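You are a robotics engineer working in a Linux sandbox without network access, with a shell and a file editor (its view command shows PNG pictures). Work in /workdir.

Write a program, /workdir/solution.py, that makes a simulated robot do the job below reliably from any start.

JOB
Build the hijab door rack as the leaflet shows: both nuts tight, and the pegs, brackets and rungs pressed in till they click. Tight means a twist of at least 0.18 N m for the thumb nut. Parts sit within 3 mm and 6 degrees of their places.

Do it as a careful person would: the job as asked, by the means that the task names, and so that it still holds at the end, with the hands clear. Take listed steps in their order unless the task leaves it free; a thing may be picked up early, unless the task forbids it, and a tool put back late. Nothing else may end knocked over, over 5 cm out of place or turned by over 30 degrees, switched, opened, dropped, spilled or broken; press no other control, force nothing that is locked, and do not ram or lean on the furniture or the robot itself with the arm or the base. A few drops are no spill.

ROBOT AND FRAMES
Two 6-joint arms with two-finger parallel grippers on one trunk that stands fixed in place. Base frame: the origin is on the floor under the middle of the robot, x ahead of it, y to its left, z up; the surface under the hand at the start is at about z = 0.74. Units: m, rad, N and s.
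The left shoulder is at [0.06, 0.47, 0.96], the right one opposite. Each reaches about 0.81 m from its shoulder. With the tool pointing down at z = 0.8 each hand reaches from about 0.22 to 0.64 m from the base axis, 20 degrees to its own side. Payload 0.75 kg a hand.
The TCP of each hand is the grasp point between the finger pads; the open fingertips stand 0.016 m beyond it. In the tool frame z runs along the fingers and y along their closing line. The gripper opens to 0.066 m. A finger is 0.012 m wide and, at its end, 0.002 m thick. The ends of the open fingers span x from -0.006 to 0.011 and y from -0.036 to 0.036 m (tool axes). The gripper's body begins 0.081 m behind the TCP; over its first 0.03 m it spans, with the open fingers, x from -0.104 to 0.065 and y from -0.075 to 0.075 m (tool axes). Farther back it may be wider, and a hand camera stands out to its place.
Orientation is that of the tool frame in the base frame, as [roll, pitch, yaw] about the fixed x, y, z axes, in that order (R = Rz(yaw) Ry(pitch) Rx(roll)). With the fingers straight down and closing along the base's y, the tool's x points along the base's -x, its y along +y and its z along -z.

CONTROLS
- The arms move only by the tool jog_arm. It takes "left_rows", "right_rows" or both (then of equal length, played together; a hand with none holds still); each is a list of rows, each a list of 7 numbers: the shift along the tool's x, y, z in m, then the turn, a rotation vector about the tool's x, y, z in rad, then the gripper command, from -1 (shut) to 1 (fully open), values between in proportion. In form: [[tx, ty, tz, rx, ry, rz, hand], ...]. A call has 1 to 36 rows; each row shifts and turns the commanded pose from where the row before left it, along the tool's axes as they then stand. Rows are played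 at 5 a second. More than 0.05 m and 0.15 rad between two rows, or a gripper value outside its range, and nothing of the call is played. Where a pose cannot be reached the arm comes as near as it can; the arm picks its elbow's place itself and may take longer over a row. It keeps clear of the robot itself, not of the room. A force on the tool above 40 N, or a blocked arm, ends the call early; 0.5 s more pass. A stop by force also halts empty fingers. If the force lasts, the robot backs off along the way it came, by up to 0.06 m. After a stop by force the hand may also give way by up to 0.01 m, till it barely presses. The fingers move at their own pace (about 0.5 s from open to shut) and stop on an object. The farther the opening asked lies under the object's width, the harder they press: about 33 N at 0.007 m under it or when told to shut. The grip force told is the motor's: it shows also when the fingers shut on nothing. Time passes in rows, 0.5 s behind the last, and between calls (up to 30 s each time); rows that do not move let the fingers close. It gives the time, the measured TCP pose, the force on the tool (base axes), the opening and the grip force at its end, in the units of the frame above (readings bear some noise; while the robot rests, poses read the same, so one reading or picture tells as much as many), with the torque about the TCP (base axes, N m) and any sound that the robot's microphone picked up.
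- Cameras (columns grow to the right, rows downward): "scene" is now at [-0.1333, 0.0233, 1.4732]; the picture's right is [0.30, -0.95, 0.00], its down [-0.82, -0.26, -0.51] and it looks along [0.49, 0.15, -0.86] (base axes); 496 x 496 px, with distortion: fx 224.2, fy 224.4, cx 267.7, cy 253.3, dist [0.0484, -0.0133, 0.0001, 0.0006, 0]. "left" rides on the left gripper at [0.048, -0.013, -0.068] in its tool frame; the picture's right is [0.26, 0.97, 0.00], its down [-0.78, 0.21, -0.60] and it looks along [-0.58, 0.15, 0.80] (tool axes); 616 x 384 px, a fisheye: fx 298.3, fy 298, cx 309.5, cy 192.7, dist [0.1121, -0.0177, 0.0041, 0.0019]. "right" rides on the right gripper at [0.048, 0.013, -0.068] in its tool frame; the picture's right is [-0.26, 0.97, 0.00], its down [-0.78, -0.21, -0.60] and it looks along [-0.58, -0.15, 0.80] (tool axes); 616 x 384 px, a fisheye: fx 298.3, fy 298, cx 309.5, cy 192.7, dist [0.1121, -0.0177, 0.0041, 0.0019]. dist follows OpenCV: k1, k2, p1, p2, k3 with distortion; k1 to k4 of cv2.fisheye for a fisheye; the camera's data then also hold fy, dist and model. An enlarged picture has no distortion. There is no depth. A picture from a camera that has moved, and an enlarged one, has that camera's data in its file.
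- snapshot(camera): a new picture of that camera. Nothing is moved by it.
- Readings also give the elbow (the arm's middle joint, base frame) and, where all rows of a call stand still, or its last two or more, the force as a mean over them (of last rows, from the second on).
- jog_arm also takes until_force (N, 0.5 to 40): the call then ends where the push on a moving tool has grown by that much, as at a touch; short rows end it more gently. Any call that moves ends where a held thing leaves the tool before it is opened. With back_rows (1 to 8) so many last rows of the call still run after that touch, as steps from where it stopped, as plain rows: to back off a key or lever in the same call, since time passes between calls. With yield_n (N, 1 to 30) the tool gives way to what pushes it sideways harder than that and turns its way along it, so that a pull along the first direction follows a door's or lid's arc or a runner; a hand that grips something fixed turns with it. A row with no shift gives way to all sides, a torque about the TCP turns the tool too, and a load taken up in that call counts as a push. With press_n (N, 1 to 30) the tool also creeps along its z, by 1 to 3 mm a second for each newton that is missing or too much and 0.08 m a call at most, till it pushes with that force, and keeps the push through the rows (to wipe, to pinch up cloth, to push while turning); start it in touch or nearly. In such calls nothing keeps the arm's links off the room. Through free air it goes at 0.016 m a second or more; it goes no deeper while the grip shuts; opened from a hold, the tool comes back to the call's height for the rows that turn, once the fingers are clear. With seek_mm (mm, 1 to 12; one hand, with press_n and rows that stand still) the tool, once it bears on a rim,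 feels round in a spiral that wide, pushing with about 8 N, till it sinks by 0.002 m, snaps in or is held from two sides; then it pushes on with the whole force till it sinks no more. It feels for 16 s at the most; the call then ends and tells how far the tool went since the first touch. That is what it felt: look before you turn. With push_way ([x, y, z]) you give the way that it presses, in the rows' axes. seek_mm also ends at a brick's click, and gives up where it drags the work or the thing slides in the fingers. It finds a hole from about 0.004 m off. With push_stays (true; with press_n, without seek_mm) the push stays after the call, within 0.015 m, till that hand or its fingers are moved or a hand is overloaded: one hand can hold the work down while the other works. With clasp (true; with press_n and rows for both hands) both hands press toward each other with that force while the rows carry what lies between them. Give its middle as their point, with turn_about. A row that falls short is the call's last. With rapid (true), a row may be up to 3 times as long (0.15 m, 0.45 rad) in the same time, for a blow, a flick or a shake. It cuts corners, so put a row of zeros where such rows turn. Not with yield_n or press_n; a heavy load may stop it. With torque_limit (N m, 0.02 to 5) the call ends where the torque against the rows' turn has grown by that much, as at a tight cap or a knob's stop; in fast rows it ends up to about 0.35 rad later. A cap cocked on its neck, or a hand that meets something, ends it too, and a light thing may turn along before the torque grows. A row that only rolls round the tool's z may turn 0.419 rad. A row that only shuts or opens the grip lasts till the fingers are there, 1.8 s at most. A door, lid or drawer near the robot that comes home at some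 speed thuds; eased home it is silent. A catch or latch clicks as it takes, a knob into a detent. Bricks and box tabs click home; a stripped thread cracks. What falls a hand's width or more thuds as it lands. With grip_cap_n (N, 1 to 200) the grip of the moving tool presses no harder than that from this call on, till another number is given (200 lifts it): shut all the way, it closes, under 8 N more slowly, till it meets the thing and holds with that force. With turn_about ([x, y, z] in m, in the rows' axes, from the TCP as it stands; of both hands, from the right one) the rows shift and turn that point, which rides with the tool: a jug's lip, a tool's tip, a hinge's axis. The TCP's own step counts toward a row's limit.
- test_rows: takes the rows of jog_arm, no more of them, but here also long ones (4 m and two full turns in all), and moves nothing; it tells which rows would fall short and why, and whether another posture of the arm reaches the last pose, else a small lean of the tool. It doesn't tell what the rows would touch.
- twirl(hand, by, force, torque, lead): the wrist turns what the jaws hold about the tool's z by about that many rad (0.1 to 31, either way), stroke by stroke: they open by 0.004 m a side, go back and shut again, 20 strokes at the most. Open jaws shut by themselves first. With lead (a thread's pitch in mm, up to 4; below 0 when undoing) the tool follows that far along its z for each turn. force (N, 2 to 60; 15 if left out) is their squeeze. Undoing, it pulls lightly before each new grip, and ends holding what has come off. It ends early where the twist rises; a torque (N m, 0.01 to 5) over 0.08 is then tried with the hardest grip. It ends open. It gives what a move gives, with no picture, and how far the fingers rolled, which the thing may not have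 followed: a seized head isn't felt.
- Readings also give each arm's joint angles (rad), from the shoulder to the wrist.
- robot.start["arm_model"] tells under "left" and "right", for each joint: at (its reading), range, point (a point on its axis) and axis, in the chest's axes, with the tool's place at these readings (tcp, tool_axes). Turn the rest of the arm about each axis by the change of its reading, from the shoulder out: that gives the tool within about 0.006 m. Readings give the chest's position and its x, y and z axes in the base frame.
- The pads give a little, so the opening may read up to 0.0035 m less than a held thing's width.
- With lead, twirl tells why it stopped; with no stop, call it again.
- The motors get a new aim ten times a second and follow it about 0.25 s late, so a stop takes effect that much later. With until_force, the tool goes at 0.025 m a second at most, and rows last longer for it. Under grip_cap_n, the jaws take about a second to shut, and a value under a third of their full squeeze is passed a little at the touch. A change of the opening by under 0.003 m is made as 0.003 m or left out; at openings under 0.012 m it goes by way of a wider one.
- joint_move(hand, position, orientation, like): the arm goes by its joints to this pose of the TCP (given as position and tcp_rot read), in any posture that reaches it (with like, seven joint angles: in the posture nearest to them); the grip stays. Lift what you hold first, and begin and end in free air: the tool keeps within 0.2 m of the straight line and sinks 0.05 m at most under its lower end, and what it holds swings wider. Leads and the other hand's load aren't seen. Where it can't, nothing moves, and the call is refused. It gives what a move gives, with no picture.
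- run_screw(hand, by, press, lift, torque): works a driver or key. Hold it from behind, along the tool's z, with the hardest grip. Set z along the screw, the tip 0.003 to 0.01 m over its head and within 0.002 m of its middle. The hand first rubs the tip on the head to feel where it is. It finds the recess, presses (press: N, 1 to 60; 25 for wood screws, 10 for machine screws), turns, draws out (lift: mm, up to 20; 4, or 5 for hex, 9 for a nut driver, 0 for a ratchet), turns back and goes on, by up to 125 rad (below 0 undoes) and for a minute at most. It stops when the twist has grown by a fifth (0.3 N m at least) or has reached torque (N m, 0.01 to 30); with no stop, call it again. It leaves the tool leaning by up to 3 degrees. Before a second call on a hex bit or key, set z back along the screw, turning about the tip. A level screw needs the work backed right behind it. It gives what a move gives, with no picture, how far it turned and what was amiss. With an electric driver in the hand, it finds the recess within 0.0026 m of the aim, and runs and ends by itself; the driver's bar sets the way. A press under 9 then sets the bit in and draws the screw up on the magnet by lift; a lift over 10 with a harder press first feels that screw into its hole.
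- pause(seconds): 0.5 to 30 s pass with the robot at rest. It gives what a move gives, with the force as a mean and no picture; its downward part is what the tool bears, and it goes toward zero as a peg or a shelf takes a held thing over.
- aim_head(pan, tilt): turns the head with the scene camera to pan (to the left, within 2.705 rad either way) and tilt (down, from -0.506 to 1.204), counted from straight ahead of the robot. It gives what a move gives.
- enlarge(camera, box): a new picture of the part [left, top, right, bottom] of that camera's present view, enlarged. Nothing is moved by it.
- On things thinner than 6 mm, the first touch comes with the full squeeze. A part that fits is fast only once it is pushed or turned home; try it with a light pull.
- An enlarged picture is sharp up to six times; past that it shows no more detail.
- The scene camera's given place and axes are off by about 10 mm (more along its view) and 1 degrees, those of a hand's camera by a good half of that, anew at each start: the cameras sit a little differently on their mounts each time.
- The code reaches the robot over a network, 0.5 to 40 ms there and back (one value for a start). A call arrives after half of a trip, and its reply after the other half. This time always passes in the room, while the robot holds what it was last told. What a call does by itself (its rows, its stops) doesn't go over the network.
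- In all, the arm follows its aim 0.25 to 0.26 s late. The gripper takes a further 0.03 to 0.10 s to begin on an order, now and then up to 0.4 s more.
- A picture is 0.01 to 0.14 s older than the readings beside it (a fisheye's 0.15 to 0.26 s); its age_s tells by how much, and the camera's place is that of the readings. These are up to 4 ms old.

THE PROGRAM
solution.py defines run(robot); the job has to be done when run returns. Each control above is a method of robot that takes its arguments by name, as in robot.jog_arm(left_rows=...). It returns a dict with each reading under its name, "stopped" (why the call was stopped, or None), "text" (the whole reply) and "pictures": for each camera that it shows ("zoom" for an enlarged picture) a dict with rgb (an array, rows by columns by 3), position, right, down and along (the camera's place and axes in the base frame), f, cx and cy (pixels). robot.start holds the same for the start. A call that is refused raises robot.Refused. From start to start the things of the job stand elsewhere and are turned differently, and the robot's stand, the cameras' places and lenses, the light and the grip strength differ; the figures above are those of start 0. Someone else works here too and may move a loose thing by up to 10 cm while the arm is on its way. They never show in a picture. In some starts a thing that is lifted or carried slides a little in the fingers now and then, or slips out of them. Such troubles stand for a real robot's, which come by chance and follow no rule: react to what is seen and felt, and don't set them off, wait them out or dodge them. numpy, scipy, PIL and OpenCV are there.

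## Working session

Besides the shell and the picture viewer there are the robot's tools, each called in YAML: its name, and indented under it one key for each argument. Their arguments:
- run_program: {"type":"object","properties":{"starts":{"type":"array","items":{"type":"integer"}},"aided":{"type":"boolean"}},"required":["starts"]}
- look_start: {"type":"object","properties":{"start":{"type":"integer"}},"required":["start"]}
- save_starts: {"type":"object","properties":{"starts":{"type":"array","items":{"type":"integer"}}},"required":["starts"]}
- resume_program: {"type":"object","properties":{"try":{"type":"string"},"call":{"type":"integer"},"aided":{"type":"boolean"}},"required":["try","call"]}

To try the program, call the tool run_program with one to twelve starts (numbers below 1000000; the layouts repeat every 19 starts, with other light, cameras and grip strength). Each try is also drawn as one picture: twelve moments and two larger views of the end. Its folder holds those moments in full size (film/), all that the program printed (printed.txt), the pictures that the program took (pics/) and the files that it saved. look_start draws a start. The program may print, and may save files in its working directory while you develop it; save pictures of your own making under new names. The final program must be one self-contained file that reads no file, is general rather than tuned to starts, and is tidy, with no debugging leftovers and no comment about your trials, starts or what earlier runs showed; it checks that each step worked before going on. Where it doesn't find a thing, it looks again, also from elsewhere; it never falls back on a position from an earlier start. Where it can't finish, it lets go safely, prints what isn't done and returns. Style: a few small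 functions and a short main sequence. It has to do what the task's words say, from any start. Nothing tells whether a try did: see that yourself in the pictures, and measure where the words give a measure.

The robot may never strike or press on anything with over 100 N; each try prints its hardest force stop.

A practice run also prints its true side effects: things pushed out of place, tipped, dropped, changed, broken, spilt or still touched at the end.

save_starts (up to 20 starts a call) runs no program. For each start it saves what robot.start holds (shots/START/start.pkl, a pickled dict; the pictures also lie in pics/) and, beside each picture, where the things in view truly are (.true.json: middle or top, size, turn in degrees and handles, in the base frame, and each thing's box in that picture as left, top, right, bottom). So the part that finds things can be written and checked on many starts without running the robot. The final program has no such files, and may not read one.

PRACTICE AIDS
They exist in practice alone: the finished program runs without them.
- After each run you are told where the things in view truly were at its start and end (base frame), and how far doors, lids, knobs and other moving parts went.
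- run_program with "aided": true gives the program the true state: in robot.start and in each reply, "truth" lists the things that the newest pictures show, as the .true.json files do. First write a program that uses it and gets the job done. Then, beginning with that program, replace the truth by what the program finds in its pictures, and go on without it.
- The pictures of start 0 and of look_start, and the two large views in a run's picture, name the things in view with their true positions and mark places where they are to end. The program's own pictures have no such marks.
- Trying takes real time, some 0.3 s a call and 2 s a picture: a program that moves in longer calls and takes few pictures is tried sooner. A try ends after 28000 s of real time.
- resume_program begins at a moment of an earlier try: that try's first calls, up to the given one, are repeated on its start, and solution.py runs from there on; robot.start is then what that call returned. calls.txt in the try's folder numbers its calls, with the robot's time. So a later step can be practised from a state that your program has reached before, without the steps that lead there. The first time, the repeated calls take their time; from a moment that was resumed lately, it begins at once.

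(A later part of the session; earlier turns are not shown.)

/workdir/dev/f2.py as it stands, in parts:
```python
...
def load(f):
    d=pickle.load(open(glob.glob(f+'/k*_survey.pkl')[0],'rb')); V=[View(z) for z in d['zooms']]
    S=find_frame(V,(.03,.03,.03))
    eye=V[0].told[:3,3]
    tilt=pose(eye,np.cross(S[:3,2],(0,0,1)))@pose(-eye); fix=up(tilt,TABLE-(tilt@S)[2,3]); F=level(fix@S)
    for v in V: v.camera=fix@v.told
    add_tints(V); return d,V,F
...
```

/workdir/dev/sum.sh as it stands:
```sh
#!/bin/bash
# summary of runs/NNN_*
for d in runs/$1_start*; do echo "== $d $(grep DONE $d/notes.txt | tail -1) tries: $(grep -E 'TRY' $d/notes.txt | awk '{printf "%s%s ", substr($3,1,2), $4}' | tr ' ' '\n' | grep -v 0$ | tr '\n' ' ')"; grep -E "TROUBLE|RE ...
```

run_program:
  starts: [76,77,78,79,80,81,82,83,84,85,91,92]

```text
start 76: the program ran to its end; ended at 1654 s after 1350 calls; force stops 0; side effects: none; picture: runs/046_start76/film.png
truly, at the start (base frame, m): rack frame middle [0.501, 0.216, 0.755], turned -87.0 degrees; hanging plate middle [0.499, 0.559, 0.755], turned -85.0 degrees; hanging plate middle [0.596, 0.568, 0.755], turned -85.0 degrees; rung bracket middle [0.448, -0.211, 0.761], turned -89.0 degrees; rung bracket middle [0.359, -0.174, 0.761], turned -100.0 degrees; rung bracket middle [0.494, -0.184, 0.761], turned -83.0 degrees; rung bracket middle [0.483, -0.146, 0.761], turned -86.0 degrees; rung bracket middle [0.612, -0.178, 0.761], turned -90.0 degrees; rung bracket middle [0.554, -0.183, 0.761], turned -98.0 degrees; rung middle [0.455, -0.009, 0.759], turned 1.0 degrees; rung middle [0.456, -0.057, 0.759], turned 1.0 degrees; rung middle [0.456, -0.105, 0.759], turned 1.0 degrees; scarf peg middle [0.379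, 0.457, 0.773], turned 82.0 degrees; scarf peg middle [0.432, 0.45, 0.773], turned 82.0 degrees; scarf peg middle [0.486, 0.442, 0.773], turned 82.0 degrees; scarf peg middle [0.539, 0.435, 0.773], turned 82.0 degrees
truly, at the end (base frame, m): rack frame middle [0.388, 0.213, 0.755], turned -92.0 degrees; hanging plate middle [0.51, 0.058, 0.756], turned -94.0 degrees; hanging plate middle [0.519, 0.358, 0.756], turned -92.0 degrees; rung bracket middle [0.288, 0.066, 0.775], turned -92.0 degrees; rung bracket middle [0.418, 0.062, 0.775], turned -92.0 degrees; rung bracket middle [0.298, 0.366, 0.775], turned -93.0 degrees; rung bracket middle [0.353, 0.064, 0.775], turned -92.0 degrees; rung bracket middle [0.428, 0.361, 0.775], turned 87.0 degrees; rung bracket middle [0.363, 0.364, 0.775], turned 89.0 degrees; rung middle [0.423, 0.211, 0.786], turned -92.0 degrees; rung middle [0.358, 0.214, 0.786], turned -92.0 degrees; rung middle [0.293, 0.216, 0.786], turned 88.0 degrees; scarf peg middle [0.496, 0.309, 0.773], turned 57.0 degrees; scarf peg middle [0.495, 0.259, 0.774], turned 59.0 degrees; scarf peg middle [0.493, 0.209, 0.774], turned 34.0 degrees; scarf peg middle [0.491, 0.159, 0.773], turned 59.0 degrees

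start 77: the program ran to its end; ended at 1826 s after 1580 calls; force stops 0; side effects: none; picture: runs/046_start77/film.png
truly, at the start (base frame, m): rack frame middle [0.461, 0.211, 0.755], turned -89.0 degrees; hanging plate middle [0.466, 0.555, 0.755], turned -93.0 degrees; hanging plate middle [0.564, 0.549, 0.755], turned -93.0 degrees; rung bracket middle [0.307, -0.131, 0.761], turned -65.0 degrees; rung bracket middle [0.453, -0.204, 0.761], turned -71.0 degrees; rung bracket middle [0.513, -0.188, 0.761], turned -54.0 degrees; rung bracket middle [0.457, -0.157, 0.761], turned -98.0 degrees; rung bracket middle [0.59, -0.182, 0.761], turned -78.0 degrees; rung bracket middle [0.576, -0.132, 0.761], turned -87.0 degrees; rung middle [0.462, 0.008, 0.759], turned -1.0 degrees; rung middle [0.461, -0.04, 0.759], turned -1.0 degrees; rung middle [0.46, -0.088, 0.759], turned -1.0 degrees; scarf peg middle [0.397, 0.435, 0.773], turned 91.0 degrees; scarf peg middle [0.451, 0.436, 0.773], turned 91.0 degrees; scarf peg middle [0.505, 0.436, 0.773], turned 91.0 degrees; scarf peg middle [0.559, 0.437, 0.773], turned 91.0 degrees
truly, at the end (base frame, m): rack frame middle [0.382, 0.224, 0.755], turned -89.0 degrees; hanging plate middle [0.511, 0.075, 0.756], turned -91.0 degrees; hanging plate middle [0.507, 0.375, 0.756], turned -90.0 degrees; rung bracket middle [0.415, 0.375, 0.775], turned -91.0 degrees; rung bracket middle [0.354, 0.074, 0.775], turned -90.0 degrees; rung bracket middle [0.289, 0.073, 0.775], turned 91.0 degrees; rung bracket middle [0.419, 0.075, 0.775], turned -89.0 degrees; rung bracket middle [0.35, 0.374, 0.775], turned 91.0 degrees; rung bracket middle [0.285, 0.373, 0.775], turned 90.0 degrees; rung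 middle [0.417, 0.225, 0.786], turned -89.0 degrees; rung middle [0.352, 0.224, 0.786], turned -89.0 degrees; rung middle [0.287, 0.223, 0.786], turned 91.0 degrees; scarf peg middle [0.486, 0.276, 0.774], turned 60.0 degrees; scarf peg middle [0.487, 0.225, 0.773], turned 62.0 degrees; scarf peg middle [0.488, 0.175, 0.773], turned 60.0 degrees; scarf peg middle [0.488, 0.125, 0.774], turned 62.0 degrees

start 78: the program ran to its end; ended at 1983 s after 1940 calls; force stops 0; side effects: none; picture: runs/046_start78/film.png
truly, at the start (base frame, m): rack frame middle [0.441, 0.232, 0.755], turned -87.0 degrees; hanging plate middle [0.538, 0.539, 0.755], turned -90.0 degrees; hanging plate middle [0.636, 0.539, 0.755], turned -90.0 degrees; rung bracket middle [0.331, -0.17, 0.761], turned -114.0 degrees; rung bracket middle [0.39, -0.148, 0.761], turned -64.0 degrees; rung bracket middle [0.313, -0.125, 0.761], turned -103.0 degrees; rung bracket middle [0.464, -0.152, 0.761], turned -77.0 degrees; rung bracket middle [0.552, -0.158, 0.761], turned -63.0 degrees; rung bracket middle [0.62, -0.13, 0.761], turned -51.0 degrees; rung middle [0.453, 0.018, 0.759], turned 1.0 degrees; rung middle [0.454, -0.03, 0.759], turned 1.0 degrees; rung middle [0.455, -0.078, 0.759], turned 1.0 degrees; scarf peg middle [0.323, 0.461, 0.773], turned 90.0 degrees; scarf peg middle [0.377, 0.461, 0.773], turned 90.0 degrees; scarf peg middle [0.431, 0.46, 0.773], turned 90.0 degrees; scarf peg middle [0.485, 0.46, 0.773], turned 90.0 degrees
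truly, at the end (base frame, m): rack frame middle [0.368, 0.271, 0.755], turned -79.0 degrees; hanging plate middle [0.464, 0.443, 0.756], turned -80.0 degrees; hanging plate middle [0.522, 0.149, 0.756], turned -79.0 degrees; rung bracket middle [0.331, -0.17, 0.761], turned -114.0 degrees; rung bracket middle [0.39, -0.148, 0.761], turned -64.0 degrees; rung bracket middle [0.313, -0.125, 0.761], turned -103.0 degrees; rung bracket middle [0.464, -0.152, 0.761], turned -77.0 degrees; rung bracket middle [0.552, -0.158, 0.761], turned -63.0 degrees; rung bracket middle [0.62, -0.13, 0.761], turned -51.0 degrees; rung middle [0.453, 0.018, 0.759], turned 1.0 degrees; rung middle [0.454, -0.03, 0.759], turned 1.0 degrees; rung middle [0.455, -0.078, 0.759], turned 1.0 degrees; scarf peg middle [0.311, 0.494, 0.758], turned -35.0 degrees; scarf peg middle [0.355, 0.623, 0.75], turned -124.0 degrees; scarf peg middle [0.425, 0.475, 0.773], turned 78.0 degrees; scarf peg middle [0.473, 0.506, 0.757], turned -91.0 degrees
Stopped because the nut does not run down. Not done: nut, peg, peg, peg, peg, peg, bracket, bracket, bracket, bracket, bracket, bracket, rung, rung, rung

start 79: the program ran to its end; ended at 1818 s after 1505 calls; force stops 0; side effects: none; picture: runs/046_start79/film.png
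truly, at the start (base frame, m): rack frame middle [0.458, 0.213, 0.755], turned -85.0 degrees; hanging plate middle [0.482, 0.529, 0.755], turned -77.0 degrees; hanging plate middle [0.578, 0.551, 0.755], turned -77.0 degrees; rung bracket middle [0.301, -0.172, 0.761], turned -61.0 degrees; rung bracket middle [0.409, -0.187, 0.761], turned -69.0 degrees; rung bracket middle [0.352, -0.168, 0.761], turned -97.0 degrees; rung bracket middle [0.486, -0.157, 0.761], turned -104.0 degrees; rung bracket middle [0.559, -0.165, 0.761], turned -76.0 degrees; rung bracket middle [0.657, -0.17, 0.761], turned -85.0 degrees; rung middle [0.518, 0.003, 0.759], turned -2.0 degrees; rung middle [0.516, -0.045, 0.759], turned -2.0 degrees; rung middle [0.514, -0.093, 0.759], turned -2.0 degrees; scarf peg middle [0.317, 0.443, 0.773], turned 86.0 degrees; scarf peg middle [0.371, 0.44, 0.773], turned 86.0 degrees; scarf peg middle [0.425, 0.436, 0.773], turned 86.0 degrees; scarf peg middle [0.479, 0.433, 0.773], turned 86.0 degrees
truly, at the end (base frame, m): rack frame middle [0.387, 0.218, 0.755], turned -90.0 degrees; hanging plate middle [0.513, 0.066, 0.756], turned -91.0 degrees; hanging plate middle [0.515, 0.367, 0.756], turned -90.0 degrees; rung bracket middle [0.291, 0.068, 0.775], turned -91.0 degrees; rung bracket middle [0.421, 0.068, 0.775], turned -90.0 degrees; rung bracket middle [0.356, 0.068, 0.775], turned -91.0 degrees; rung bracket middle [0.292, 0.368, 0.775], turned -90.0 degrees; rung bracket middle [0.357, 0.368, 0.775], turned 90.0 degrees; rung bracket middle [0.422, 0.368, 0.775], turned -90.0 degrees; rung middle [0.422, 0.218, 0.786], turned -90.0 degrees; rung middle [0.357, 0.218, 0.786], turned -90.0 degrees; rung middle [0.292, 0.218, 0.786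], turned 90.0 degrees; scarf peg middle [0.492, 0.318, 0.774], turned 60.0 degrees; scarf peg middle [0.492, 0.267, 0.774], turned 62.0 degrees; scarf peg middle [0.492, 0.217, 0.774], turned 61.0 degrees; scarf peg middle [0.492, 0.167, 0.774], turned 60.0 degrees

start 80: the program ran to its end; ended at 1733 s after 1454 calls; force stops 0; side effects: none; picture: runs/046_start80/film.png
truly, at the start (base frame, m): rack frame middle [0.488, 0.224, 0.755], turned -91.0 degrees; hanging plate middle [0.492, 0.543, 0.755], turned -77.0 degrees; hanging plate middle [0.587, 0.565, 0.755], turned -77.0 degrees; rung bracket middle [0.288, -0.102, 0.761], turned -116.0 degrees; rung bracket middle [0.297, -0.148, 0.761], turned -110.0 degrees; rung bracket middle [0.353, -0.17, 0.761], turned -91.0 degrees; rung bracket middle [0.416, -0.176, 0.761], turned -132.0 degrees; rung bracket middle [0.466, -0.197, 0.761], turned -102.0 degrees; rung bracket middle [0.592, -0.159, 0.761], turned -114.0 degrees; rung middle [0.569, 0.02, 0.759], turned -1.0 degrees; rung middle [0.568, -0.027, 0.759], turned -1.0 degrees; rung middle [0.568, -0.075, 0.759], turned -1.0 degrees; scarf peg middle [0.356, 0.443, 0.773], turned 91.0 degrees; scarf peg middle [0.41, 0.444, 0.773], turned 91.0 degrees; scarf peg middle [0.464, 0.445, 0.773], turned 91.0 degrees; scarf peg middle [0.518, 0.445, 0.773], turned 91.0 degrees
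truly, at the end (base frame, m): rack frame middle [0.383, 0.23, 0.755], turned -91.0 degrees; hanging plate middle [0.508, 0.078, 0.756], turned -91.0 degrees; hanging plate middle [0.511, 0.378, 0.756], turned -91.0 degrees; rung bracket middle [0.419, 0.38, 0.775], turned -90.0 degrees; rung bracket middle [0.286, 0.081, 0.775], turned -89.0 degrees; rung bracket middle [0.351, 0.081, 0.775], turned -91.0 degrees; rung bracket middle [0.416, 0.08, 0.775], turned -90.0 degrees; rung bracket middle [0.289, 0.381, 0.775], turned -91.0 degrees; rung bracket middle [0.354, 0.381, 0.775], turned -90.0 degrees; rung middle [0.418, 0.23, 0.786], turned -91.0 degrees; rung middle [0.288, 0.231, 0.786], turned 89.0 degrees; rung middle [0.353, 0.231, 0.786], turned 89.0 degrees; scarf peg middle [0.489, 0.329, 0.774], turned 59.0 degrees; scarf peg middle [0.488, 0.279, 0.774], turned 60.0 degrees; scarf peg middle [0.487, 0.229, 0.774], turned 60.0 degrees; scarf peg middle [0.487, 0.179, 0.774], turned 60.0 degrees

start 81: the program ran to its end; ended at 1793 s after 1477 calls; force stops 0; side effects: none; picture: runs/046_start81/film.png
truly, at the start (base frame, m): rack frame middle [0.484, 0.203, 0.755], turned -87.0 degrees; hanging plate middle [0.461, 0.575, 0.755], turned -84.0 degrees; hanging plate middle [0.559, 0.584, 0.755], turned -84.0 degrees; rung bracket middle [0.324, -0.189, 0.761], turned -128.0 degrees; rung bracket middle [0.399, -0.193, 0.761], turned -118.0 degrees; rung bracket middle [0.375, -0.138, 0.761], turned -55.0 degrees; rung bracket middle [0.557, -0.181, 0.761], turned -111.0 degrees; rung bracket middle [0.661, -0.162, 0.761], turned -99.0 degrees; rung bracket middle [0.616, -0.172, 0.761], turned -103.0 degrees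; rung middle [0.465, 0.003, 0.759], turned 0.0 degrees; rung middle [0.465, -0.045, 0.759], turned 0.0 degrees; rung middle [0.465, -0.093, 0.759], turned 0.0 degrees; scarf peg middle [0.344, 0.463, 0.773], turned 88.0 degrees; scarf peg middle [0.398, 0.461, 0.773], turned 88.0 degrees; scarf peg middle [0.452, 0.46, 0.773], turned 88.0 degrees; scarf peg middle [0.506, 0.458, 0.773], turned 88.0 degrees
truly, at the end (base frame, m): rack frame middle [0.389, 0.217, 0.755], turned -89.0 degrees; hanging plate middle [0.518, 0.068, 0.756], turned -91.0 degrees; hanging plate middle [0.514, 0.368, 0.756], turned -90.0 degrees; rung bracket middle [0.361, 0.067, 0.775], turned -90.0 degrees; rung bracket middle [0.426, 0.068, 0.775], turned -88.0 degrees; rung bracket middle [0.296, 0.066, 0.775], turned -89.0 degrees; rung bracket middle [0.292, 0.366, 0.775], turned -89.0 degrees; rung bracket middle [0.422, 0.367, 0.775], turned -89.0 degrees; rung bracket middle [0.357, 0.367, 0.775], turned 90.0 degrees; rung middle [0.424, 0.218, 0.786], turned -89.0 degrees; rung middle [0.359, 0.217, 0.786], turned -89.0 degrees; rung middle [0.294, 0.216, 0.786], turned 91.0 degrees; scarf peg middle [0.493, 0.318, 0.774], turned 60.0 degrees; scarf peg middle [0.493, 0.268, 0.773], turned 61.0 degrees; scarf peg middle [0.494, 0.218, 0.774], turned 60.0 degrees; scarf peg middle [0.495, 0.168, 0.774], turned 60.0 degrees

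start 82: the program ran to its end; ended at 1696 s after 1385 calls; force stops 0; side effects: none; picture: runs/046_start82/film.png
truly, at the start (base frame, m): rack frame middle [0.464, 0.217, 0.755], turned -96.0 degrees; hanging plate middle [0.489, 0.575, 0.755], turned -94.0 degrees; hanging plate middle [0.587, 0.568, 0.755], turned -94.0 degrees; rung bracket middle [0.33, -0.185, 0.761], turned -101.0 degrees; rung bracket middle [0.377, -0.187, 0.761], turned -83.0 degrees; rung bracket middle [0.422, -0.176, 0.761], turned -104.0 degrees; rung bracket middle [0.499, -0.15, 0.761], turned -73.0 degrees; rung bracket middle [0.663, -0.085, 0.761], turned -87.0 degrees; rung bracket middle [0.621, -0.193, 0.761], turned -55.0 degrees; rung middle [0.438, -0.006, 0.759], turned 3.0 degrees; rung middle [0.44, -0.054, 0.759], turned 3.0 degrees; rung middle [0.442, -0.102, 0.759], turned 3.0 degrees; scarf peg middle [0.368, 0.442, 0.773], turned 93.0 degrees; scarf peg middle [0.422, 0.445, 0.773], turned 93.0 degrees; scarf peg middle [0.476, 0.448, 0.773], turned 93.0 degrees; scarf peg middle [0.53, 0.451, 0.773], turned 93.0 degrees
truly, at the end (base frame, m): rack frame middle [0.391, 0.22, 0.755], turned -90.0 degrees; hanging plate middle [0.519, 0.07, 0.756], turned -91.0 degrees; hanging plate middle [0.517, 0.37, 0.756], turned -90.0 degrees; rung bracket middle [0.426, 0.07, 0.775], turned -90.0 degrees; rung bracket middle [0.361, 0.07, 0.775], turned -90.0 degrees; rung bracket middle [0.296, 0.07, 0.775], turned -89.0 degrees; rung bracket middle [0.295, 0.37, 0.775], turned 91.0 degrees; rung bracket middle [0.425, 0.37, 0.775], turned -90.0 degrees; rung bracket middle [0.36, 0.37, 0.775], turned 91.0 degrees; rung middle [0.426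, 0.22, 0.786], turned -90.0 degrees; rung middle [0.361, 0.22, 0.786], turned -90.0 degrees; rung middle [0.296, 0.22, 0.786], turned 90.0 degrees; scarf peg middle [0.495, 0.321, 0.773], turned 62.0 degrees; scarf peg middle [0.495, 0.271, 0.774], turned 60.0 degrees; scarf peg middle [0.496, 0.221, 0.774], turned 60.0 degrees; scarf peg middle [0.496, 0.171, 0.773], turned 61.0 degrees

start 83: the program ran to its end; ended at 1715 s after 1449 calls; force stops 0; side effects: none; picture: runs/046_start83/film.png
truly, at the start (base frame, m): rack frame middle [0.462, 0.219, 0.755], turned -85.0 degrees; hanging plate middle [0.494, 0.565, 0.755], turned -91.0 degrees; hanging plate middle [0.592, 0.563, 0.755], turned -91.0 degrees; rung bracket middle [0.291, -0.162, 0.761], turned -98.0 degrees; rung bracket middle [0.375, -0.174, 0.761], turned -92.0 degrees; rung bracket middle [0.443, -0.181, 0.761], turned -70.0 degrees; rung bracket middle [0.508, -0.167, 0.761], turned -95.0 degrees; rung bracket middle [0.673, -0.136, 0.761], turned -125.0 degrees; rung bracket middle [0.621, -0.166, 0.761], turned -94.0 degrees; rung middle [0.44, -0.006, 0.759], turned -1.0 degrees; rung middle [0.439, -0.054, 0.759], turned -1.0 degrees; rung middle [0.438, -0.102, 0.759], turned -1.0 degrees; scarf peg middle [0.308, 0.454, 0.773], turned 85.0 degrees; scarf peg middle [0.362, 0.45, 0.773], turned 85.0 degrees; scarf peg middle [0.416, 0.445, 0.773], turned 85.0 degrees; scarf peg middle [0.469, 0.441, 0.773], turned 85.0 degrees
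truly, at the end (base frame, m): rack frame middle [0.389, 0.21, 0.755], turned -89.0 degrees; hanging plate middle [0.518, 0.061, 0.756], turned -90.0 degrees; hanging plate middle [0.513, 0.361, 0.756], turned -89.0 degrees; rung bracket middle [0.425, 0.06, 0.775], turned -89.0 degrees; rung bracket middle [0.36, 0.059, 0.775], turned -89.0 degrees; rung bracket middle [0.295, 0.059, 0.775], turned -90.0 degrees; rung bracket middle [0.292, 0.359, 0.775], turned 90.0 degrees; rung bracket middle [0.422, 0.36, 0.775], turned -89.0 degrees; rung bracket middle [0.357, 0.359, 0.775], turned 90.0 degrees; rung middle [0.424, 0.21, 0.786], turned -89.0 degrees; rung middle [0.359, 0.209, 0.786], turned -89.0 degrees; rung middle [0.294, 0.209, 0.786], turned 91.0 degrees; scarf peg middle [0.492, 0.312, 0.774], turned 61.0 degrees; scarf peg middle [0.493, 0.261, 0.774], turned 62.0 degrees; scarf peg middle [0.493, 0.211, 0.774], turned 61.0 degrees; scarf peg middle [0.494, 0.161, 0.774], turned 63.0 degrees

start 84: the program ran to its end; ended at 2460 s after 2510 calls; force stops 0; side effects: none; picture: runs/046_start84/film.png
truly, at the start (base frame, m): rack frame middle [0.508, 0.222, 0.755], turned -92.0 degrees; hanging plate middle [0.591, 0.542, 0.755], turned -92.0 degrees; hanging plate middle [0.689, 0.539, 0.755], turned -92.0 degrees; rung bracket middle [0.359, -0.18, 0.761], turned -80.0 degrees; rung bracket middle [0.293, -0.147, 0.761], turned -87.0 degrees; rung bracket middle [0.454, -0.165, 0.761], turned -64.0 degrees; rung bracket middle [0.399, -0.137, 0.761], turned -73.0 degrees; rung bracket middle [0.519, -0.17, 0.761], turned -72.0 degrees; rung bracket middle [0.634, -0.156, 0.761], turned -115.0 degrees; rung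 middle [0.447, 0.013, 0.759], turned -4.0 degrees; rung middle [0.444, -0.034, 0.759], turned -4.0 degrees; rung middle [0.441, -0.082, 0.759], turned -4.0 degrees; scarf peg middle [0.381, 0.456, 0.773], turned 87.0 degrees; scarf peg middle [0.435, 0.454, 0.773], turned 87.0 degrees; scarf peg middle [0.489, 0.451, 0.773], turned 87.0 degrees; scarf peg middle [0.542, 0.449, 0.773], turned 87.0 degrees
truly, at the end (base frame, m): rack frame middle [0.361, 0.242, 0.755], turned -84.0 degrees; hanging plate middle [0.472, 0.404, 0.756], turned -84.0 degrees; hanging plate middle [0.503, 0.106, 0.756], turned -87.0 degrees; rung bracket middle [0.359, -0.18, 0.761], turned -80.0 degrees; rung bracket middle [0.293, -0.147, 0.761], turned -87.0 degrees; rung bracket middle [0.454, -0.165, 0.761], turned -64.0 degrees; rung bracket middle [0.399, -0.137, 0.761], turned -73.0 degrees; rung bracket middle [0.519, -0.17, 0.761], turned -72.0 degrees; rung bracket middle [0.634, -0.156, 0.761], turned -115.0 degrees; rung middle [0.447, 0.013, 0.759], turned -4.0 degrees; rung middle [0.444, -0.034, 0.759], turned -4.0 degrees; rung middle [0.441, -0.082, 0.759], turned -4.0 degrees; scarf peg middle [0.381, 0.456, 0.773], turned 87.0 degrees; scarf peg middle [0.435, 0.454, 0.773], turned 87.0 degrees; scarf peg middle [0.489, 0.451, 0.773], turned 87.0 degrees; scarf peg middle [0.542, 0.449, 0.773], turned 87.0 degrees
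Stopped because the nut does not run down. Not done: nut, nut, peg, peg, peg, peg, peg, bracket, bracket, bracket, bracket, bracket, bracket, rung, rung, rung

start 85: the program ran to its end; ended at 1664 s after 1331 calls; force stops 0; side effects: none; picture: runs/046_start85/film.png
truly, at the start (base frame, m): rack frame middle [0.453, 0.221, 0.755], turned -80.0 degrees; hanging plate middle [0.46, 0.564, 0.755], turned -92.0 degrees; hanging plate middle [0.558, 0.561, 0.755], turned -92.0 degrees; rung bracket middle [0.307, -0.176, 0.761], turned -66.0 degrees; rung bracket middle [0.442, -0.192, 0.761], turned -54.0 degrees; rung bracket middle [0.453, -0.146, 0.761], turned -95.0 degrees; rung bracket middle [0.385, -0.149, 0.761], turned -58.0 degrees; rung bracket middle [0.49, -0.19, 0.761], turned -98.0 degrees; rung bracket middle [0.513, -0.153, 0.761], turned -105.0 degrees; rung middle [0.475, -0.002, 0.759], turned 0.0 degrees; rung middle [0.475, -0.05, 0.759], turned 0.0 degrees; rung middle [0.475, -0.098, 0.759], turned 0.0 degrees; scarf peg middle [0.368, 0.458, 0.773], turned 87.0 degrees; scarf peg middle [0.422, 0.455, 0.773], turned 87.0 degrees; scarf peg middle [0.476, 0.452, 0.773], turned 87.0 degrees; scarf peg middle [0.53, 0.45, 0.773], turned 87.0 degrees
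truly, at the end (base frame, m): rack frame middle [0.391, 0.208, 0.755], turned -87.0 degrees; hanging plate middle [0.525, 0.064, 0.756], turned -87.0 degrees; hanging plate middle [0.511, 0.363, 0.756], turned -88.0 degrees; rung bracket middle [0.368, 0.057, 0.775], turned -87.0 degrees; rung bracket middle [0.433, 0.06, 0.775], turned -88.0 degrees; rung bracket middle [0.29, 0.354, 0.775], turned -87.0 degrees; rung bracket middle [0.303, 0.054, 0.775], turned -87.0 degrees; rung bracket middle [0.355, 0.357, 0.775], turned 92.0 degrees; rung bracket middle [0.42, 0.36, 0.775], turned -87.0 degrees; rung middle [0.426, 0.21, 0.786], turned -87.0 degrees; rung middle [0.361, 0.207, 0.786], turned -87.0 degrees; rung middle [0.296, 0.204, 0.786], turned 93.0 degrees; scarf peg middle [0.492, 0.313, 0.773], turned 62.0 degrees; scarf peg middle [0.494, 0.263, 0.774], turned 63.0 degrees; scarf peg middle [0.496, 0.213, 0.773], turned 62.0 degrees; scarf peg middle [0.499, 0.163, 0.774], turned 62.0 degrees

start 91: the program ran to its end; ended at 2919 s after 2662 calls; force stops 0; side effects: none; picture: runs/046_start91/film.png
truly, at the start (base frame, m): rack frame middle [0.411, 0.178, 0.755], turned -89.0 degrees; hanging plate middle [0.427, 0.507, 0.755], turned -66.0 degrees; hanging plate middle [0.516, 0.547, 0.755], turned -66.0 degrees; rung bracket middle [0.319, -0.231, 0.761], turned -84.0 degrees; rung bracket middle [0.315, -0.192, 0.761], turned -100.0 degrees; rung bracket middle [0.391, -0.203, 0.761], turned -88.0 degrees; rung bracket middle [0.44, -0.198, 0.761], turned -109.0 degrees; rung bracket middle [0.513, -0.221, 0.761], turned -79.0 degrees; rung bracket middle [0.687, -0.184, 0.761], turned -121.0 degrees; rung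 middle [0.455, -0.032, 0.759], turned 4.0 degrees; rung middle [0.459, -0.08, 0.759], turned 4.0 degrees; rung middle [0.462, -0.128, 0.759], turned 4.0 degrees; scarf peg middle [0.342, 0.389, 0.773], turned 89.0 degrees; scarf peg middle [0.396, 0.388, 0.773], turned 89.0 degrees; scarf peg middle [0.45, 0.386, 0.773], turned 89.0 degrees; scarf peg middle [0.504, 0.385, 0.773], turned 89.0 degrees
truly, at the end (base frame, m): rack frame middle [0.362, 0.173, 0.755], turned -90.0 degrees; hanging plate middle [0.49, 0.023, 0.756], turned -90.0 degrees; hanging plate middle [0.489, 0.323, 0.756], turned -90.0 degrees; rung bracket middle [0.267, 0.023, 0.775], turned -90.0 degrees; rung bracket middle [0.397, 0.023, 0.775], turned -91.0 degrees; rung bracket middle [0.332, 0.023, 0.775], turned -90.0 degrees; rung bracket middle [0.267, 0.323, 0.775], turned -90.0 degrees; rung bracket middle [0.332, 0.323, 0.775], turned 90.0 degrees; rung bracket middle [0.397, 0.323, 0.775], turned -90.0 degrees; rung middle [0.397, 0.173, 0.786], turned -90.0 degrees; rung middle [0.267, 0.173, 0.786], turned 90.0 degrees; rung middle [0.332, 0.173, 0.786], turned 90.0 degrees; scarf peg middle [0.467, 0.273, 0.774], turned 54.0 degrees; scarf peg middle [0.467, 0.223, 0.773], turned 47.0 degrees; scarf peg middle [0.467, 0.173, 0.773], turned 58.0 degrees; scarf peg middle [0.467, 0.123, 0.774], turned 57.0 degrees

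start 92: the program ran to its end; ended at 1430 s after 1220 calls; force stops 0; side effects: none; picture: runs/046_start92/film.png
truly, at the start (base frame, m): rack frame middle [0.519, 0.223, 0.755], turned -92.0 degrees; hanging plate middle [0.476, 0.545, 0.755], turned -80.0 degrees; hanging plate middle [0.573, 0.562, 0.755], turned -80.0 degrees; rung bracket middle [0.338, -0.19, 0.761], turned -127.0 degrees; rung bracket middle [0.428, -0.183, 0.761], turned -92.0 degrees; rung bracket middle [0.442, -0.144, 0.761], turned -80.0 degrees; rung bracket middle [0.502, -0.167, 0.761], turned -104.0 degrees; rung bracket middle [0.664, -0.073, 0.761], turned -94.0 degrees; rung bracket middle [0.559, -0.192, 0.761], turned -94.0 degrees; rung middle [0.464, 0.0, 0.759], turned -2.0 degrees; rung middle [0.462, -0.048, 0.759], turned -2.0 degrees; rung middle [0.461, -0.096, 0.759], turned -2.0 degrees; scarf peg middle [0.355, 0.449, 0.773], turned 90.0 degrees; scarf peg middle [0.409, 0.449, 0.773], turned 90.0 degrees; scarf peg middle [0.463, 0.449, 0.773], turned 90.0 degrees; scarf peg middle [0.517, 0.449, 0.773], turned 90.0 degrees
truly, at the end (base frame, m): rack frame middle [0.394, 0.217, 0.755], turned -92.0 degrees; hanging plate middle [0.517, 0.063, 0.756], turned -93.0 degrees; hanging plate middle [0.525, 0.362, 0.756], turned -92.0 degrees; rung bracket middle [0.338, -0.19, 0.761], turned -127.0 degrees; rung bracket middle [0.428, -0.183, 0.761], turned -92.0 degrees; rung bracket middle [0.442, -0.144, 0.761], turned -80.0 degrees; rung bracket middle [0.502, -0.167, 0.761], turned -104.0 degrees; rung bracket middle [0.664, -0.073, 0.761], turned -94.0 degrees; rung bracket middle [0.559, -0.192, 0.761], turned -94.0 degrees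; rung middle [0.464, 0.0, 0.759], turned -2.0 degrees; rung middle [0.462, -0.048, 0.759], turned -2.0 degrees; rung middle [0.461, -0.096, 0.759], turned -2.0 degrees; scarf peg middle [0.348, 0.449, 0.773], turned 90.0 degrees; scarf peg middle [0.365, 0.322, 0.75], turned 161.0 degrees; scarf peg middle [0.499, 0.214, 0.773], turned 59.0 degrees; scarf peg middle [0.498, 0.164, 0.774], turned 56.0 degrees
Stopped because no peg is within reach. Not done: peg, peg, bracket, bracket, bracket, bracket, bracket, bracket, rung, rung, rung
```

```bash
cd /workdir; bash dev/sum.sh 046 130 14
```

```text
== runs/046_start76 [1349] DONE 17 rung 1648.40 tries: 
== runs/046_start77 [1579] DONE 17 rung 1820.90 tries: 
== runs/046_start78 [382] DONE 2 nut 454.90 tries: 
   [472] TROUBLE stopped in row 11 (left hand): the held thing left the tool; the commanded pose is now the measured one install/scre
   [805] TROUBLE the nut does not run down install/screw_down
   [883] TROUBLE stopped in row 3 (left hand): the held thing left the tool; the commanded pose is now the measured one install/screw
   [916] TROUBLE the nut is not in the fingers install/screw_down/grip_nut
   [1214] TROUBLE the nut does not run down install/screw_down
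   [1593] TROUBLE stopped in row 3 (left hand): the held thing left the tool; the commanded pose is now the measured one install/scre
   [1922] TROUBLE the nut does not run down install/screw_down
== runs/046_start79 [1504] DONE 17 rung 1812.50 tries: br1 
== runs/046_start80 [1453] DONE 17 rung 1727.70 tries: ru1 
   [819] TROUBLE the peg has shifted install/fetch/take
== runs/046_start81 [1476] DONE 17 rung 1787.90 tries: 
   [807] TROUBLE the peg has shifted install/fetch/take
== runs/046_start82 [1384] DONE 17 rung 1690.20 tries: ru1 
== runs/046_start83 [1448] DONE 17 rung 1709.70 tries: 
== runs/046_start84 [154] DONE 1 plate 213.80 tries: 
   [510] TROUBLE the nut does not run down install/screw_down
== runs/046_start85 [1330] DONE 17 rung 1657.90 tries: 
== runs/046_start91 [2661] DONE 17 rung 2912.30 tries: 
   [724] TROUBLE the nut does not run down install/screw_down
   [1390] TROUBLE the nut is not in the fingers install/screw_down/grip_nut
   [1691] TROUBLE the nut does not run down install/screw_down
   [1961] TROUBLE the peg has shifted install/fetch/take
== runs/046_start92 [1074] DONE 6 peg 1277.30 tries: pl1 pe1 
   [192] TROUBLE stopped in row 5 (left hand): the held thing left the tool; the commanded pose is now the measured one install/inser
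   [282] TROUBLE stopped in row 4 (left hand): the held thing left the tool; the commanded pose is now the measured one install/fetch
   [594] TROUBLE the nut is not in the fingers install/screw_down/grip_nut
   [784] TROUBLE stopped in row 3 (left hand): the held thing left the tool; the commanded pose is now the measured one install/screw
   [1097] TROUBLE stopped in row 1 (left hand): the held thing left the tool; the commanded pose is now the measured one install/inse
   [1118] TROUBLE no peg is within reach install/fetch/plan_fetch
```

```bash
cd /workdir && awk -F'[][]' '$2>=154 && $2<=620' runs/046_start84/notes.txt | grep -E "FETCH|TRY|in\?|stroke|ended|twists|holding|TROUBLE|lies" | cut -c1-150 | head -60
```

```text
[154] lies plate 0.90 [ 0.61  0.12  0.77 -0.19 -0.04 -0.7 ]
[154] FETCH nut left 0.01 [0.48 0.53 0.74] [0.49 0.38 0.76] 0.00
[181] TRY nut 0 5.65
[183]   in? [0.33 0.16 6.18]
[198] holding [-0.18  0.91 -1.17] [-0.8, 0.2, 11.5]
[202] lies nut 0.87 [-0.65  0.16  5.36  0.32 -0.    1.04]
[219] stroke 5.36 25.30 [-0.47  0.18  0.54] 7.54
[220] ended [0 0] 25.20 25.20
[225] lies nut 0.91 [-0.76  0.21  4.5   0.35  0.15  2.22]
[233] stroke 4.50 26.90 [ 1.3  -0.92  0.33] 7.46
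[234] ended [0 0] 26.90 26.90
[239] lies nut 0.87 [-0.64  0.24  3.79  0.45 -0.11  4.65]
[251] stroke 3.79 25.00 [ 1.3  -0.71  0.59] 6.06
[252] ended [0 0] 24.90 24.90
[257] lies nut 0.80 [-0.6   0.14  3.12  0.05 -0.03  3.36]
[265] stroke 3.12 26.70 [ 1.4  -0.8   0.85] 5.51
[266] ended [0 0] 26.70 26.70
[271] lies nut 0.80 [-0.6   0.17  2.21  0.3  -0.12  4.26]
[279] stroke 2.20 26.40 [ 1.19 -0.91  1.36] 4.75
[280] ended [0 0] 26.10 26.10
[285] lies nut 0.79 [-0.62  0.16  1.35  0.02  0.02 -1.48]
[293] stroke 1.35 26.50 [ 1.19 -1.28  0.34] 4.13
[302] ended [ 0.    0.    0.    0.01  0.    0.01  0.    0.   -0.05  0.  ] 26.40 26.40
[307] lies nut 0.90 [-0.64  0.22  0.59  0.25 -0.15 -4.14]
[315] stroke 0.59 25.30 [-0.85  0.18 -0.1 ] 4.94
[339] ended [ 0.    0.   -0.04  0.04 -0.04  0.03  0.01  0.01  0.06  0.02 -0.04 -0.01 -0.03  0.02 -0.02  0.01 -0.01  0.02 -0.02  0.03  0.03  0.04  0.04
[344] lies nut 0.78 [-0.55  0.14  0.01  0.27 -0.15  2.9 ]
[352] stroke 0.01 26.80 [ 0.5  -0.35  1.38] 3.27
[367] ended [ 0.    0.   -0.01  0.07  0.02 -0.01  0.01  0.02  0.    0.02  0.09  0.23  0.22  0.11  0.08  0.03 -0.08] 26.80 25.60
[372] lies nut 0.77 [-0.47  0.22 -0.19  0.22 -0.24  4.18]
[388] stroke -0.19 26.40 [0.32 0.07 0.27] 5.51
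[389] ended [0.   0.   0.11] 26.40 25.00
[394] lies nut 0.79 [-0.46  0.17 -0.29  0.17 -0.21  4.83]
[407] stroke -0.29 26.50 [ 0.14  0.07 -0.57] 4.17
[408] ended [0.   0.   0.14] 26.50 25.00
[413] lies nut 0.79 [-0.57  0.26 -0.3   0.41 -0.17  3.24]
[421] stroke -0.30 26.30 [ 0.9  -0.6   0.21] 4.47
[422] ended [0.   0.   0.17] 26.30 24.90
[427] lies nut 0.81 [-0.64  0.27 -0.53  0.4  -0.04  4.28]
[434] stroke -0.53 26.50 [ 1.39 -0.97  2.12] 3.96
[435] ended [0.   0.   0.07] 26.50 25.10
[440] lies nut 0.78 [-0.48  0.17 -0.13 -0.18 -0.27  3.01]
[451] stroke -0.13 26.40 [ 0.58 -0.75 -0.11] 5.35
[452] ended [0.   0.   0.08] 26.40 24.90
[457] lies nut 0.79 [-0.51  0.15 -0.37 -0.07 -0.26  3.16]
[474] stroke -0.37 26.40 [ 0.67 -0.34  0.22] 3.93
[475] ended [0.   0.   0.21] 26.40 24.90
[480] lies nut 0.80 [-0.54  0.28 -0.38  0.62 -0.27  6.07]
[488] stroke -0.38 26.60 [ 1.64 -0.89  0.03] 3.71
[489] ended [ 0.    0.   -0.08] 26.60 25.30
[494] lies nut 0.78 [-0.53  0.09 -0.37 -0.1  -0.14  1.78]
[502] stroke -0.37 26.30 [ 0.41 -0.26  0.14] 4.42
[503] ended [0.   0.   0.22] 26.30 24.90
[507] lies nut 0.81 [-0.58  0.18 -0.45  0.05  0.11  3.93]
[510] TROUBLE the nut does not run down install/screw_down
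[535] holding [-1.27 -0.71 -0.62] [0.3, 1.8, 8.2]
[539] lies nut 0.80 [-0.56  0.27 -0.41  0.48 -0.3   3.18]
[547] stroke -0.41 26.30 [ 1.91 -1.22  0.86] 3.43
[548] ended [0.  0.  0.3] 26.30 24.90
[553] lies nut 0.81 [-0.53  0.29 -0.28  0.49 -0.3   5.77]
```

```bash
cd /workdir && for s in 76 77 79 80 81 82 83 85; do echo "$s: $(grep -E 'stroke|twists|ended' runs/046_start$s/notes.txt | awk '/stroke/{printf "%.1f/%.1f ", $3,$NF} /twists/{printf "T | "} /ended/{printf "e "}' | tr -d ']')"; done | cut -c1-330
```

```text
76: 5.6/7.6 e 4.8/6.6 e 3.8/6.4 e 3.1/5.9 e 2.4/5.3 e 1.4/4.3 e 0.8/4.0 e -0.0/4.6 e -0.2/3.9 e -0.1/5.1 e -0.1/5.2 T | 5.6/9.9 e 4.7/6.7 e 3.9/9.3 e 2.9/6.0 e 2.4/5.9 e 1.6/4.9 e 0.5/5.1 e -0.1/4.9 T | 
77: 5.8/7.8 e 4.9/6.8 e 3.9/5.6 e 3.4/4.6 e 2.3/4.5 e 1.6/3.4 e 0.7/5.0 e 0.0/3.3 e -0.2/3.6 e -0.3/4.0 e -0.4/3.7 e 0.0/6.2 e -0.3/4.1 T | 5.4/7.7 e 4.7/7.8 e 3.9/11.2 e 2.9/7.9 e 2.3/8.1 e 1.4/7.3 e 0.6/4.2 e 0.8/5.3 e -0.1/6.2 T | 
79: 5.4/8.3 e 4.7/7.8 e 3.8/6.2 e 3.1/5.9 e 2.1/5.3 e 1.4/4.4 e 0.5/4.5 e 0.5/3.2 e -0.4/4.9 T | 5.5/8.6 e 4.7/8.5 e 3.6/5.5 e 3.1/9.4 e 2.1/3.9 e 1.4/5.1 e 0.6/5.1 e -0.3/4.5 e -0.3/4.2 T | 
80: 5.6/7.7 e 5.0/6.9 e 4.0/5.9 e 3.2/5.1 e 2.5/4.8 e 1.5/3.9 e 1.0/3.3 e 0.1/4.2 e -0.2/4.0 e 5.5/9.2 e 4.9/9.4 e 3.9/7.6 e 3.1/7.5 e 2.7/5.3 e 1.8/7.2 e 0.9/4.5 e 0.3/6.6 T | 
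81: 5.1/7.1 e 4.5/7.1 e 3.5/5.5 e 2.7/5.1 e 1.9/5.3 e 1.2/5.8 e 0.7/4.7 e -0.2/4.1 T | 5.5/11.2 e 4.7/8.1 e 4.1/5.5 e 3.3/8.1 e 2.7/6.7 e 1.6/9.4 e 0.8/8.9 e 0.2/6.7 T | 
82: 5.8/8.6 e 4.8/7.9 e 4.0/6.4 e 2.9/5.2 e 2.3/5.9 e 1.4/5.0 e 0.5/4.4 e -0.1/5.3 T | 5.7/5.8 e 4.8/11.3 e 4.0/9.6 e 3.2/6.5 e 2.3/6.8 e 1.6/5.5 e 0.5/3.5 e 0.1/10.0 T | 
83: 5.3/8.5 e 4.5/7.9 e 3.4/6.6 e 2.7/5.2 e 1.8/3.4 e 1.2/4.3 e 0.6/4.4 e 0.1/4.8 T | 5.4/7.8 e 4.9/6.5 e 4.2/8.0 e 3.2/6.5 e 2.3/5.5 e 1.6/1.6 e 1.0/4.1 e 0.0/7.9 T | 
85: 5.2/7.9 e 4.7/7.0 e 3.7/6.9 e 2.7/5.5 e 2.0/3.9 e 1.5/3.5 e 0.7/3.0 e 0.0/3.7 T | 5.5/7.0 e 4.8/8.8 e 3.7/6.8 e 3.2/7.3 e 2.4/3.6 e 1.8/4.4 e 0.9/2.0 e -0.3/5.8 e -0.2/4.5 T | 
```

```bash
cd /workdir && awk -F'[][]' '$2>=382 && $2<=1000' runs/046_start78/notes.txt | grep -E "FETCH|TRY|in\?|stroke|twists|holding|TROUBLE|frame found|>>|EXAM" | cut -c1-150 | head -60; python3 - <<'E'
import pickle,numpy as np
np.set_printoptions(linewidth=200, suppress=True, precision=1)
L=pickle.load(open('/workdir/runs/046_start78/log.pkl','rb'))
for n,name,a,r in L:
    if (462<=n<=478) and name=='jog_arm' and 'left_rows' in a:
        print(n,len(a['left_rows']),np.array(r['left_position'])*1000,np.array(r['right_position'])*1000,r['left_contact_force'],r['left_ft_torque'][2],r['left_finger_gap'],round(r['left_joint angles'][6]*57.3,1))
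E
```

```text
[382] FETCH nut left 0.61 [0.37 0.58 0.74] [0.52 0.1  0.76] 10.00
[426] TRY nut 0 6.34
[428]   in? [0.58 0.4  6.4 ]
[442] holding [-1.27 -0.57 -0.96] [-0.9, -3.0, 11.1]
[453] stroke 5.72 25.30 [-0.68  1.66 -1.59] 11.73
[471] stroke 4.54 25.50 [-1.67  4.47 -0.09] 12.12
[472]   >> jog_arm stopped in row 11 (left hand): the held thing left the tool; the commanded pose is now the measured one []
[472] TROUBLE stopped in row 11 (left hand): the held thing left the tool; the commanded pose is now the measured one install/screw_down/turn_nut/wind
[485] frame found 0.90 [406.17 240.63 739.55  -0.01  -0.01 -91.18]
[496] holding [-0.97 -0.27 -1.35] [-0.5, 0.3, 9.5]
[505] stroke 4.01 25.00 [ 0.52 -0.97  5.57] 8.22
[525] stroke 3.38 25.50 [-1.29  2.02  2.97] 8.26
[544] stroke 2.22 27.00 [-1.25  1.67  2.62] 6.71
[559] stroke 1.62 25.30 [-0.71  1.35  4.78] 3.75
[574] stroke 0.75 25.00 [ 0.56 -0.35  3.91] 1.97
[623] stroke -0.00 26.70 [ 0.8  -1.43  6.27] 0.35
[655] stroke -0.02 26.20 [ 0.3   0.   -0.92] 4.83
[672] stroke 0.05 26.20 [-0.48  0.97  1.62] 4.31
[685] stroke 0.04 26.20 [-0.3   0.94 -2.22] 8.03
[703] stroke 0.02 26.00 [-0.33  0.39  4.39] 5.10
[730] stroke -0.09 26.50 [ 0.33 -1.14  5.06] 3.51
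[743] stroke -0.05 26.20 [ 0.7  -1.22  2.26] 4.38
[755] stroke -0.07 26.50 [-0.69  1.03  0.15] 8.82
[768] stroke -0.03 26.50 [-0.02 -0.22  2.69] 4.32
[781] stroke -0.02 26.50 [ 0.28 -0.15  2.88] 2.79
[796] stroke -0.17 26.20 [-1.35  2.12  2.83] 6.61
[805] TROUBLE the nut does not run down install/screw_down
[819] frame found 0.90 [397.07 246.66 739.69  -0.01   0.01 -87.67]
[830] holding [-0.63  0.4  -1.26] [-0.3, -1.9, 9.3]
[852] stroke -0.01 26.50 [-0.28  0.23  3.91] 3.05
[865] stroke -0.09 26.50 [ 0.11 -0.48  4.14] 3.43
[877] stroke 0.26 25.70 [-1.01  2.18  1.39] 7.62
[883]   >> jog_arm stopped in row 3 (left hand): the held thing left the tool; the commanded pose is now the measured one []
[883] TROUBLE stopped in row 3 (left hand): the held thing left the tool; the commanded pose is now the measured one install/screw_down/turn_nut/wind/
[896] frame found 0.90 [391.58 253.19 739.72  -0.01   0.02 -85.22]
[906] holding [-1.2  -0.48 -1.12] [-2.5, -1.0, 8.4]
[916] stroke -0.30 0.00 [-2.19  5.32 -3.46] 12.43
[916] TROUBLE the nut is not in the fingers install/screw_down/grip_nut
[929] frame found 0.90 [382.86 257.53 739.64  -0.01   0.01 -83.  ]
[940] holding [-0.85  0.18 -1.3 ] [-2.9, -4.4, 11.0]
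[954] stroke -0.31 26.20 [-1.64  1.83 -0.93] 9.39
[967] stroke -0.16 26.50 [-0.79  1.17  2.92] 4.14
[984] stroke -0.37 26.70 [ 0.75 -1.11  0.77] 4.58
[1000] stroke -0.28 26.70 [ 0.95 -1.35  1.08] 5.00
462 1 [511.8 105.  788.5] [321.1  86.6 768.9] [-5.9, 4.3, 1.1] 0.0 0.042 148.7
463 1 [515.1 103.  787.6] [321.1  86.6 768.9] [0.2, 0.0, 2.0] 0.01 0.042 148.7
464 1 [515.  102.2 785.4] [321.1  86.6 768.9] [0.4, -0.5, 1.3] -0.01 0.042 148.7
465 3 [513.3 103.9 792.8] [321.1  86.6 768.9] [3.3, -2.8, 1.3] 0.04 0.042 148.7
466 1 [513.1 104.1 790. ] [321.1  86.6 768.9] [-0.6, 1.8, 1.3] 0.0 0.042 148.7
467 1 [513.4 103.7 787.8] [321.1  86.6 768.9] [-7.3, 5.5, 1.6] 0.01 0.042 148.7
468 1 [513.5 102.9 783.2] [321.1  86.6 768.9] [-8.2, 6.0, 1.3] 0.01 0.042 148.7
469 1 [514.5 102.3 784.6] [321.1  86.6 768.9] [-8.0, 5.2, 0.9] -0.02 0.042 148.7
470 1 [516.3 100.9 788. ] [321.1  86.6 768.9] [-3.8, 3.4, 0.5] 0.0 0.042 148.7
471 2 [516.   98.7 787.9] [321.3  86.7 769. ] [-0.6, -0.6, -0.1] -0.04 0.0255 148.7
472 15 [523.  107.1 787.5] [323.2  85.8 769.3] [2.8, -2.4, 0.2] -0.06 0.0 -93.6
474 5 [518.4 110.6 843.8] [323.2  85.7 769.2] [-0.4, 0.2, -2.5] -0.07 0.0 -93.5
```

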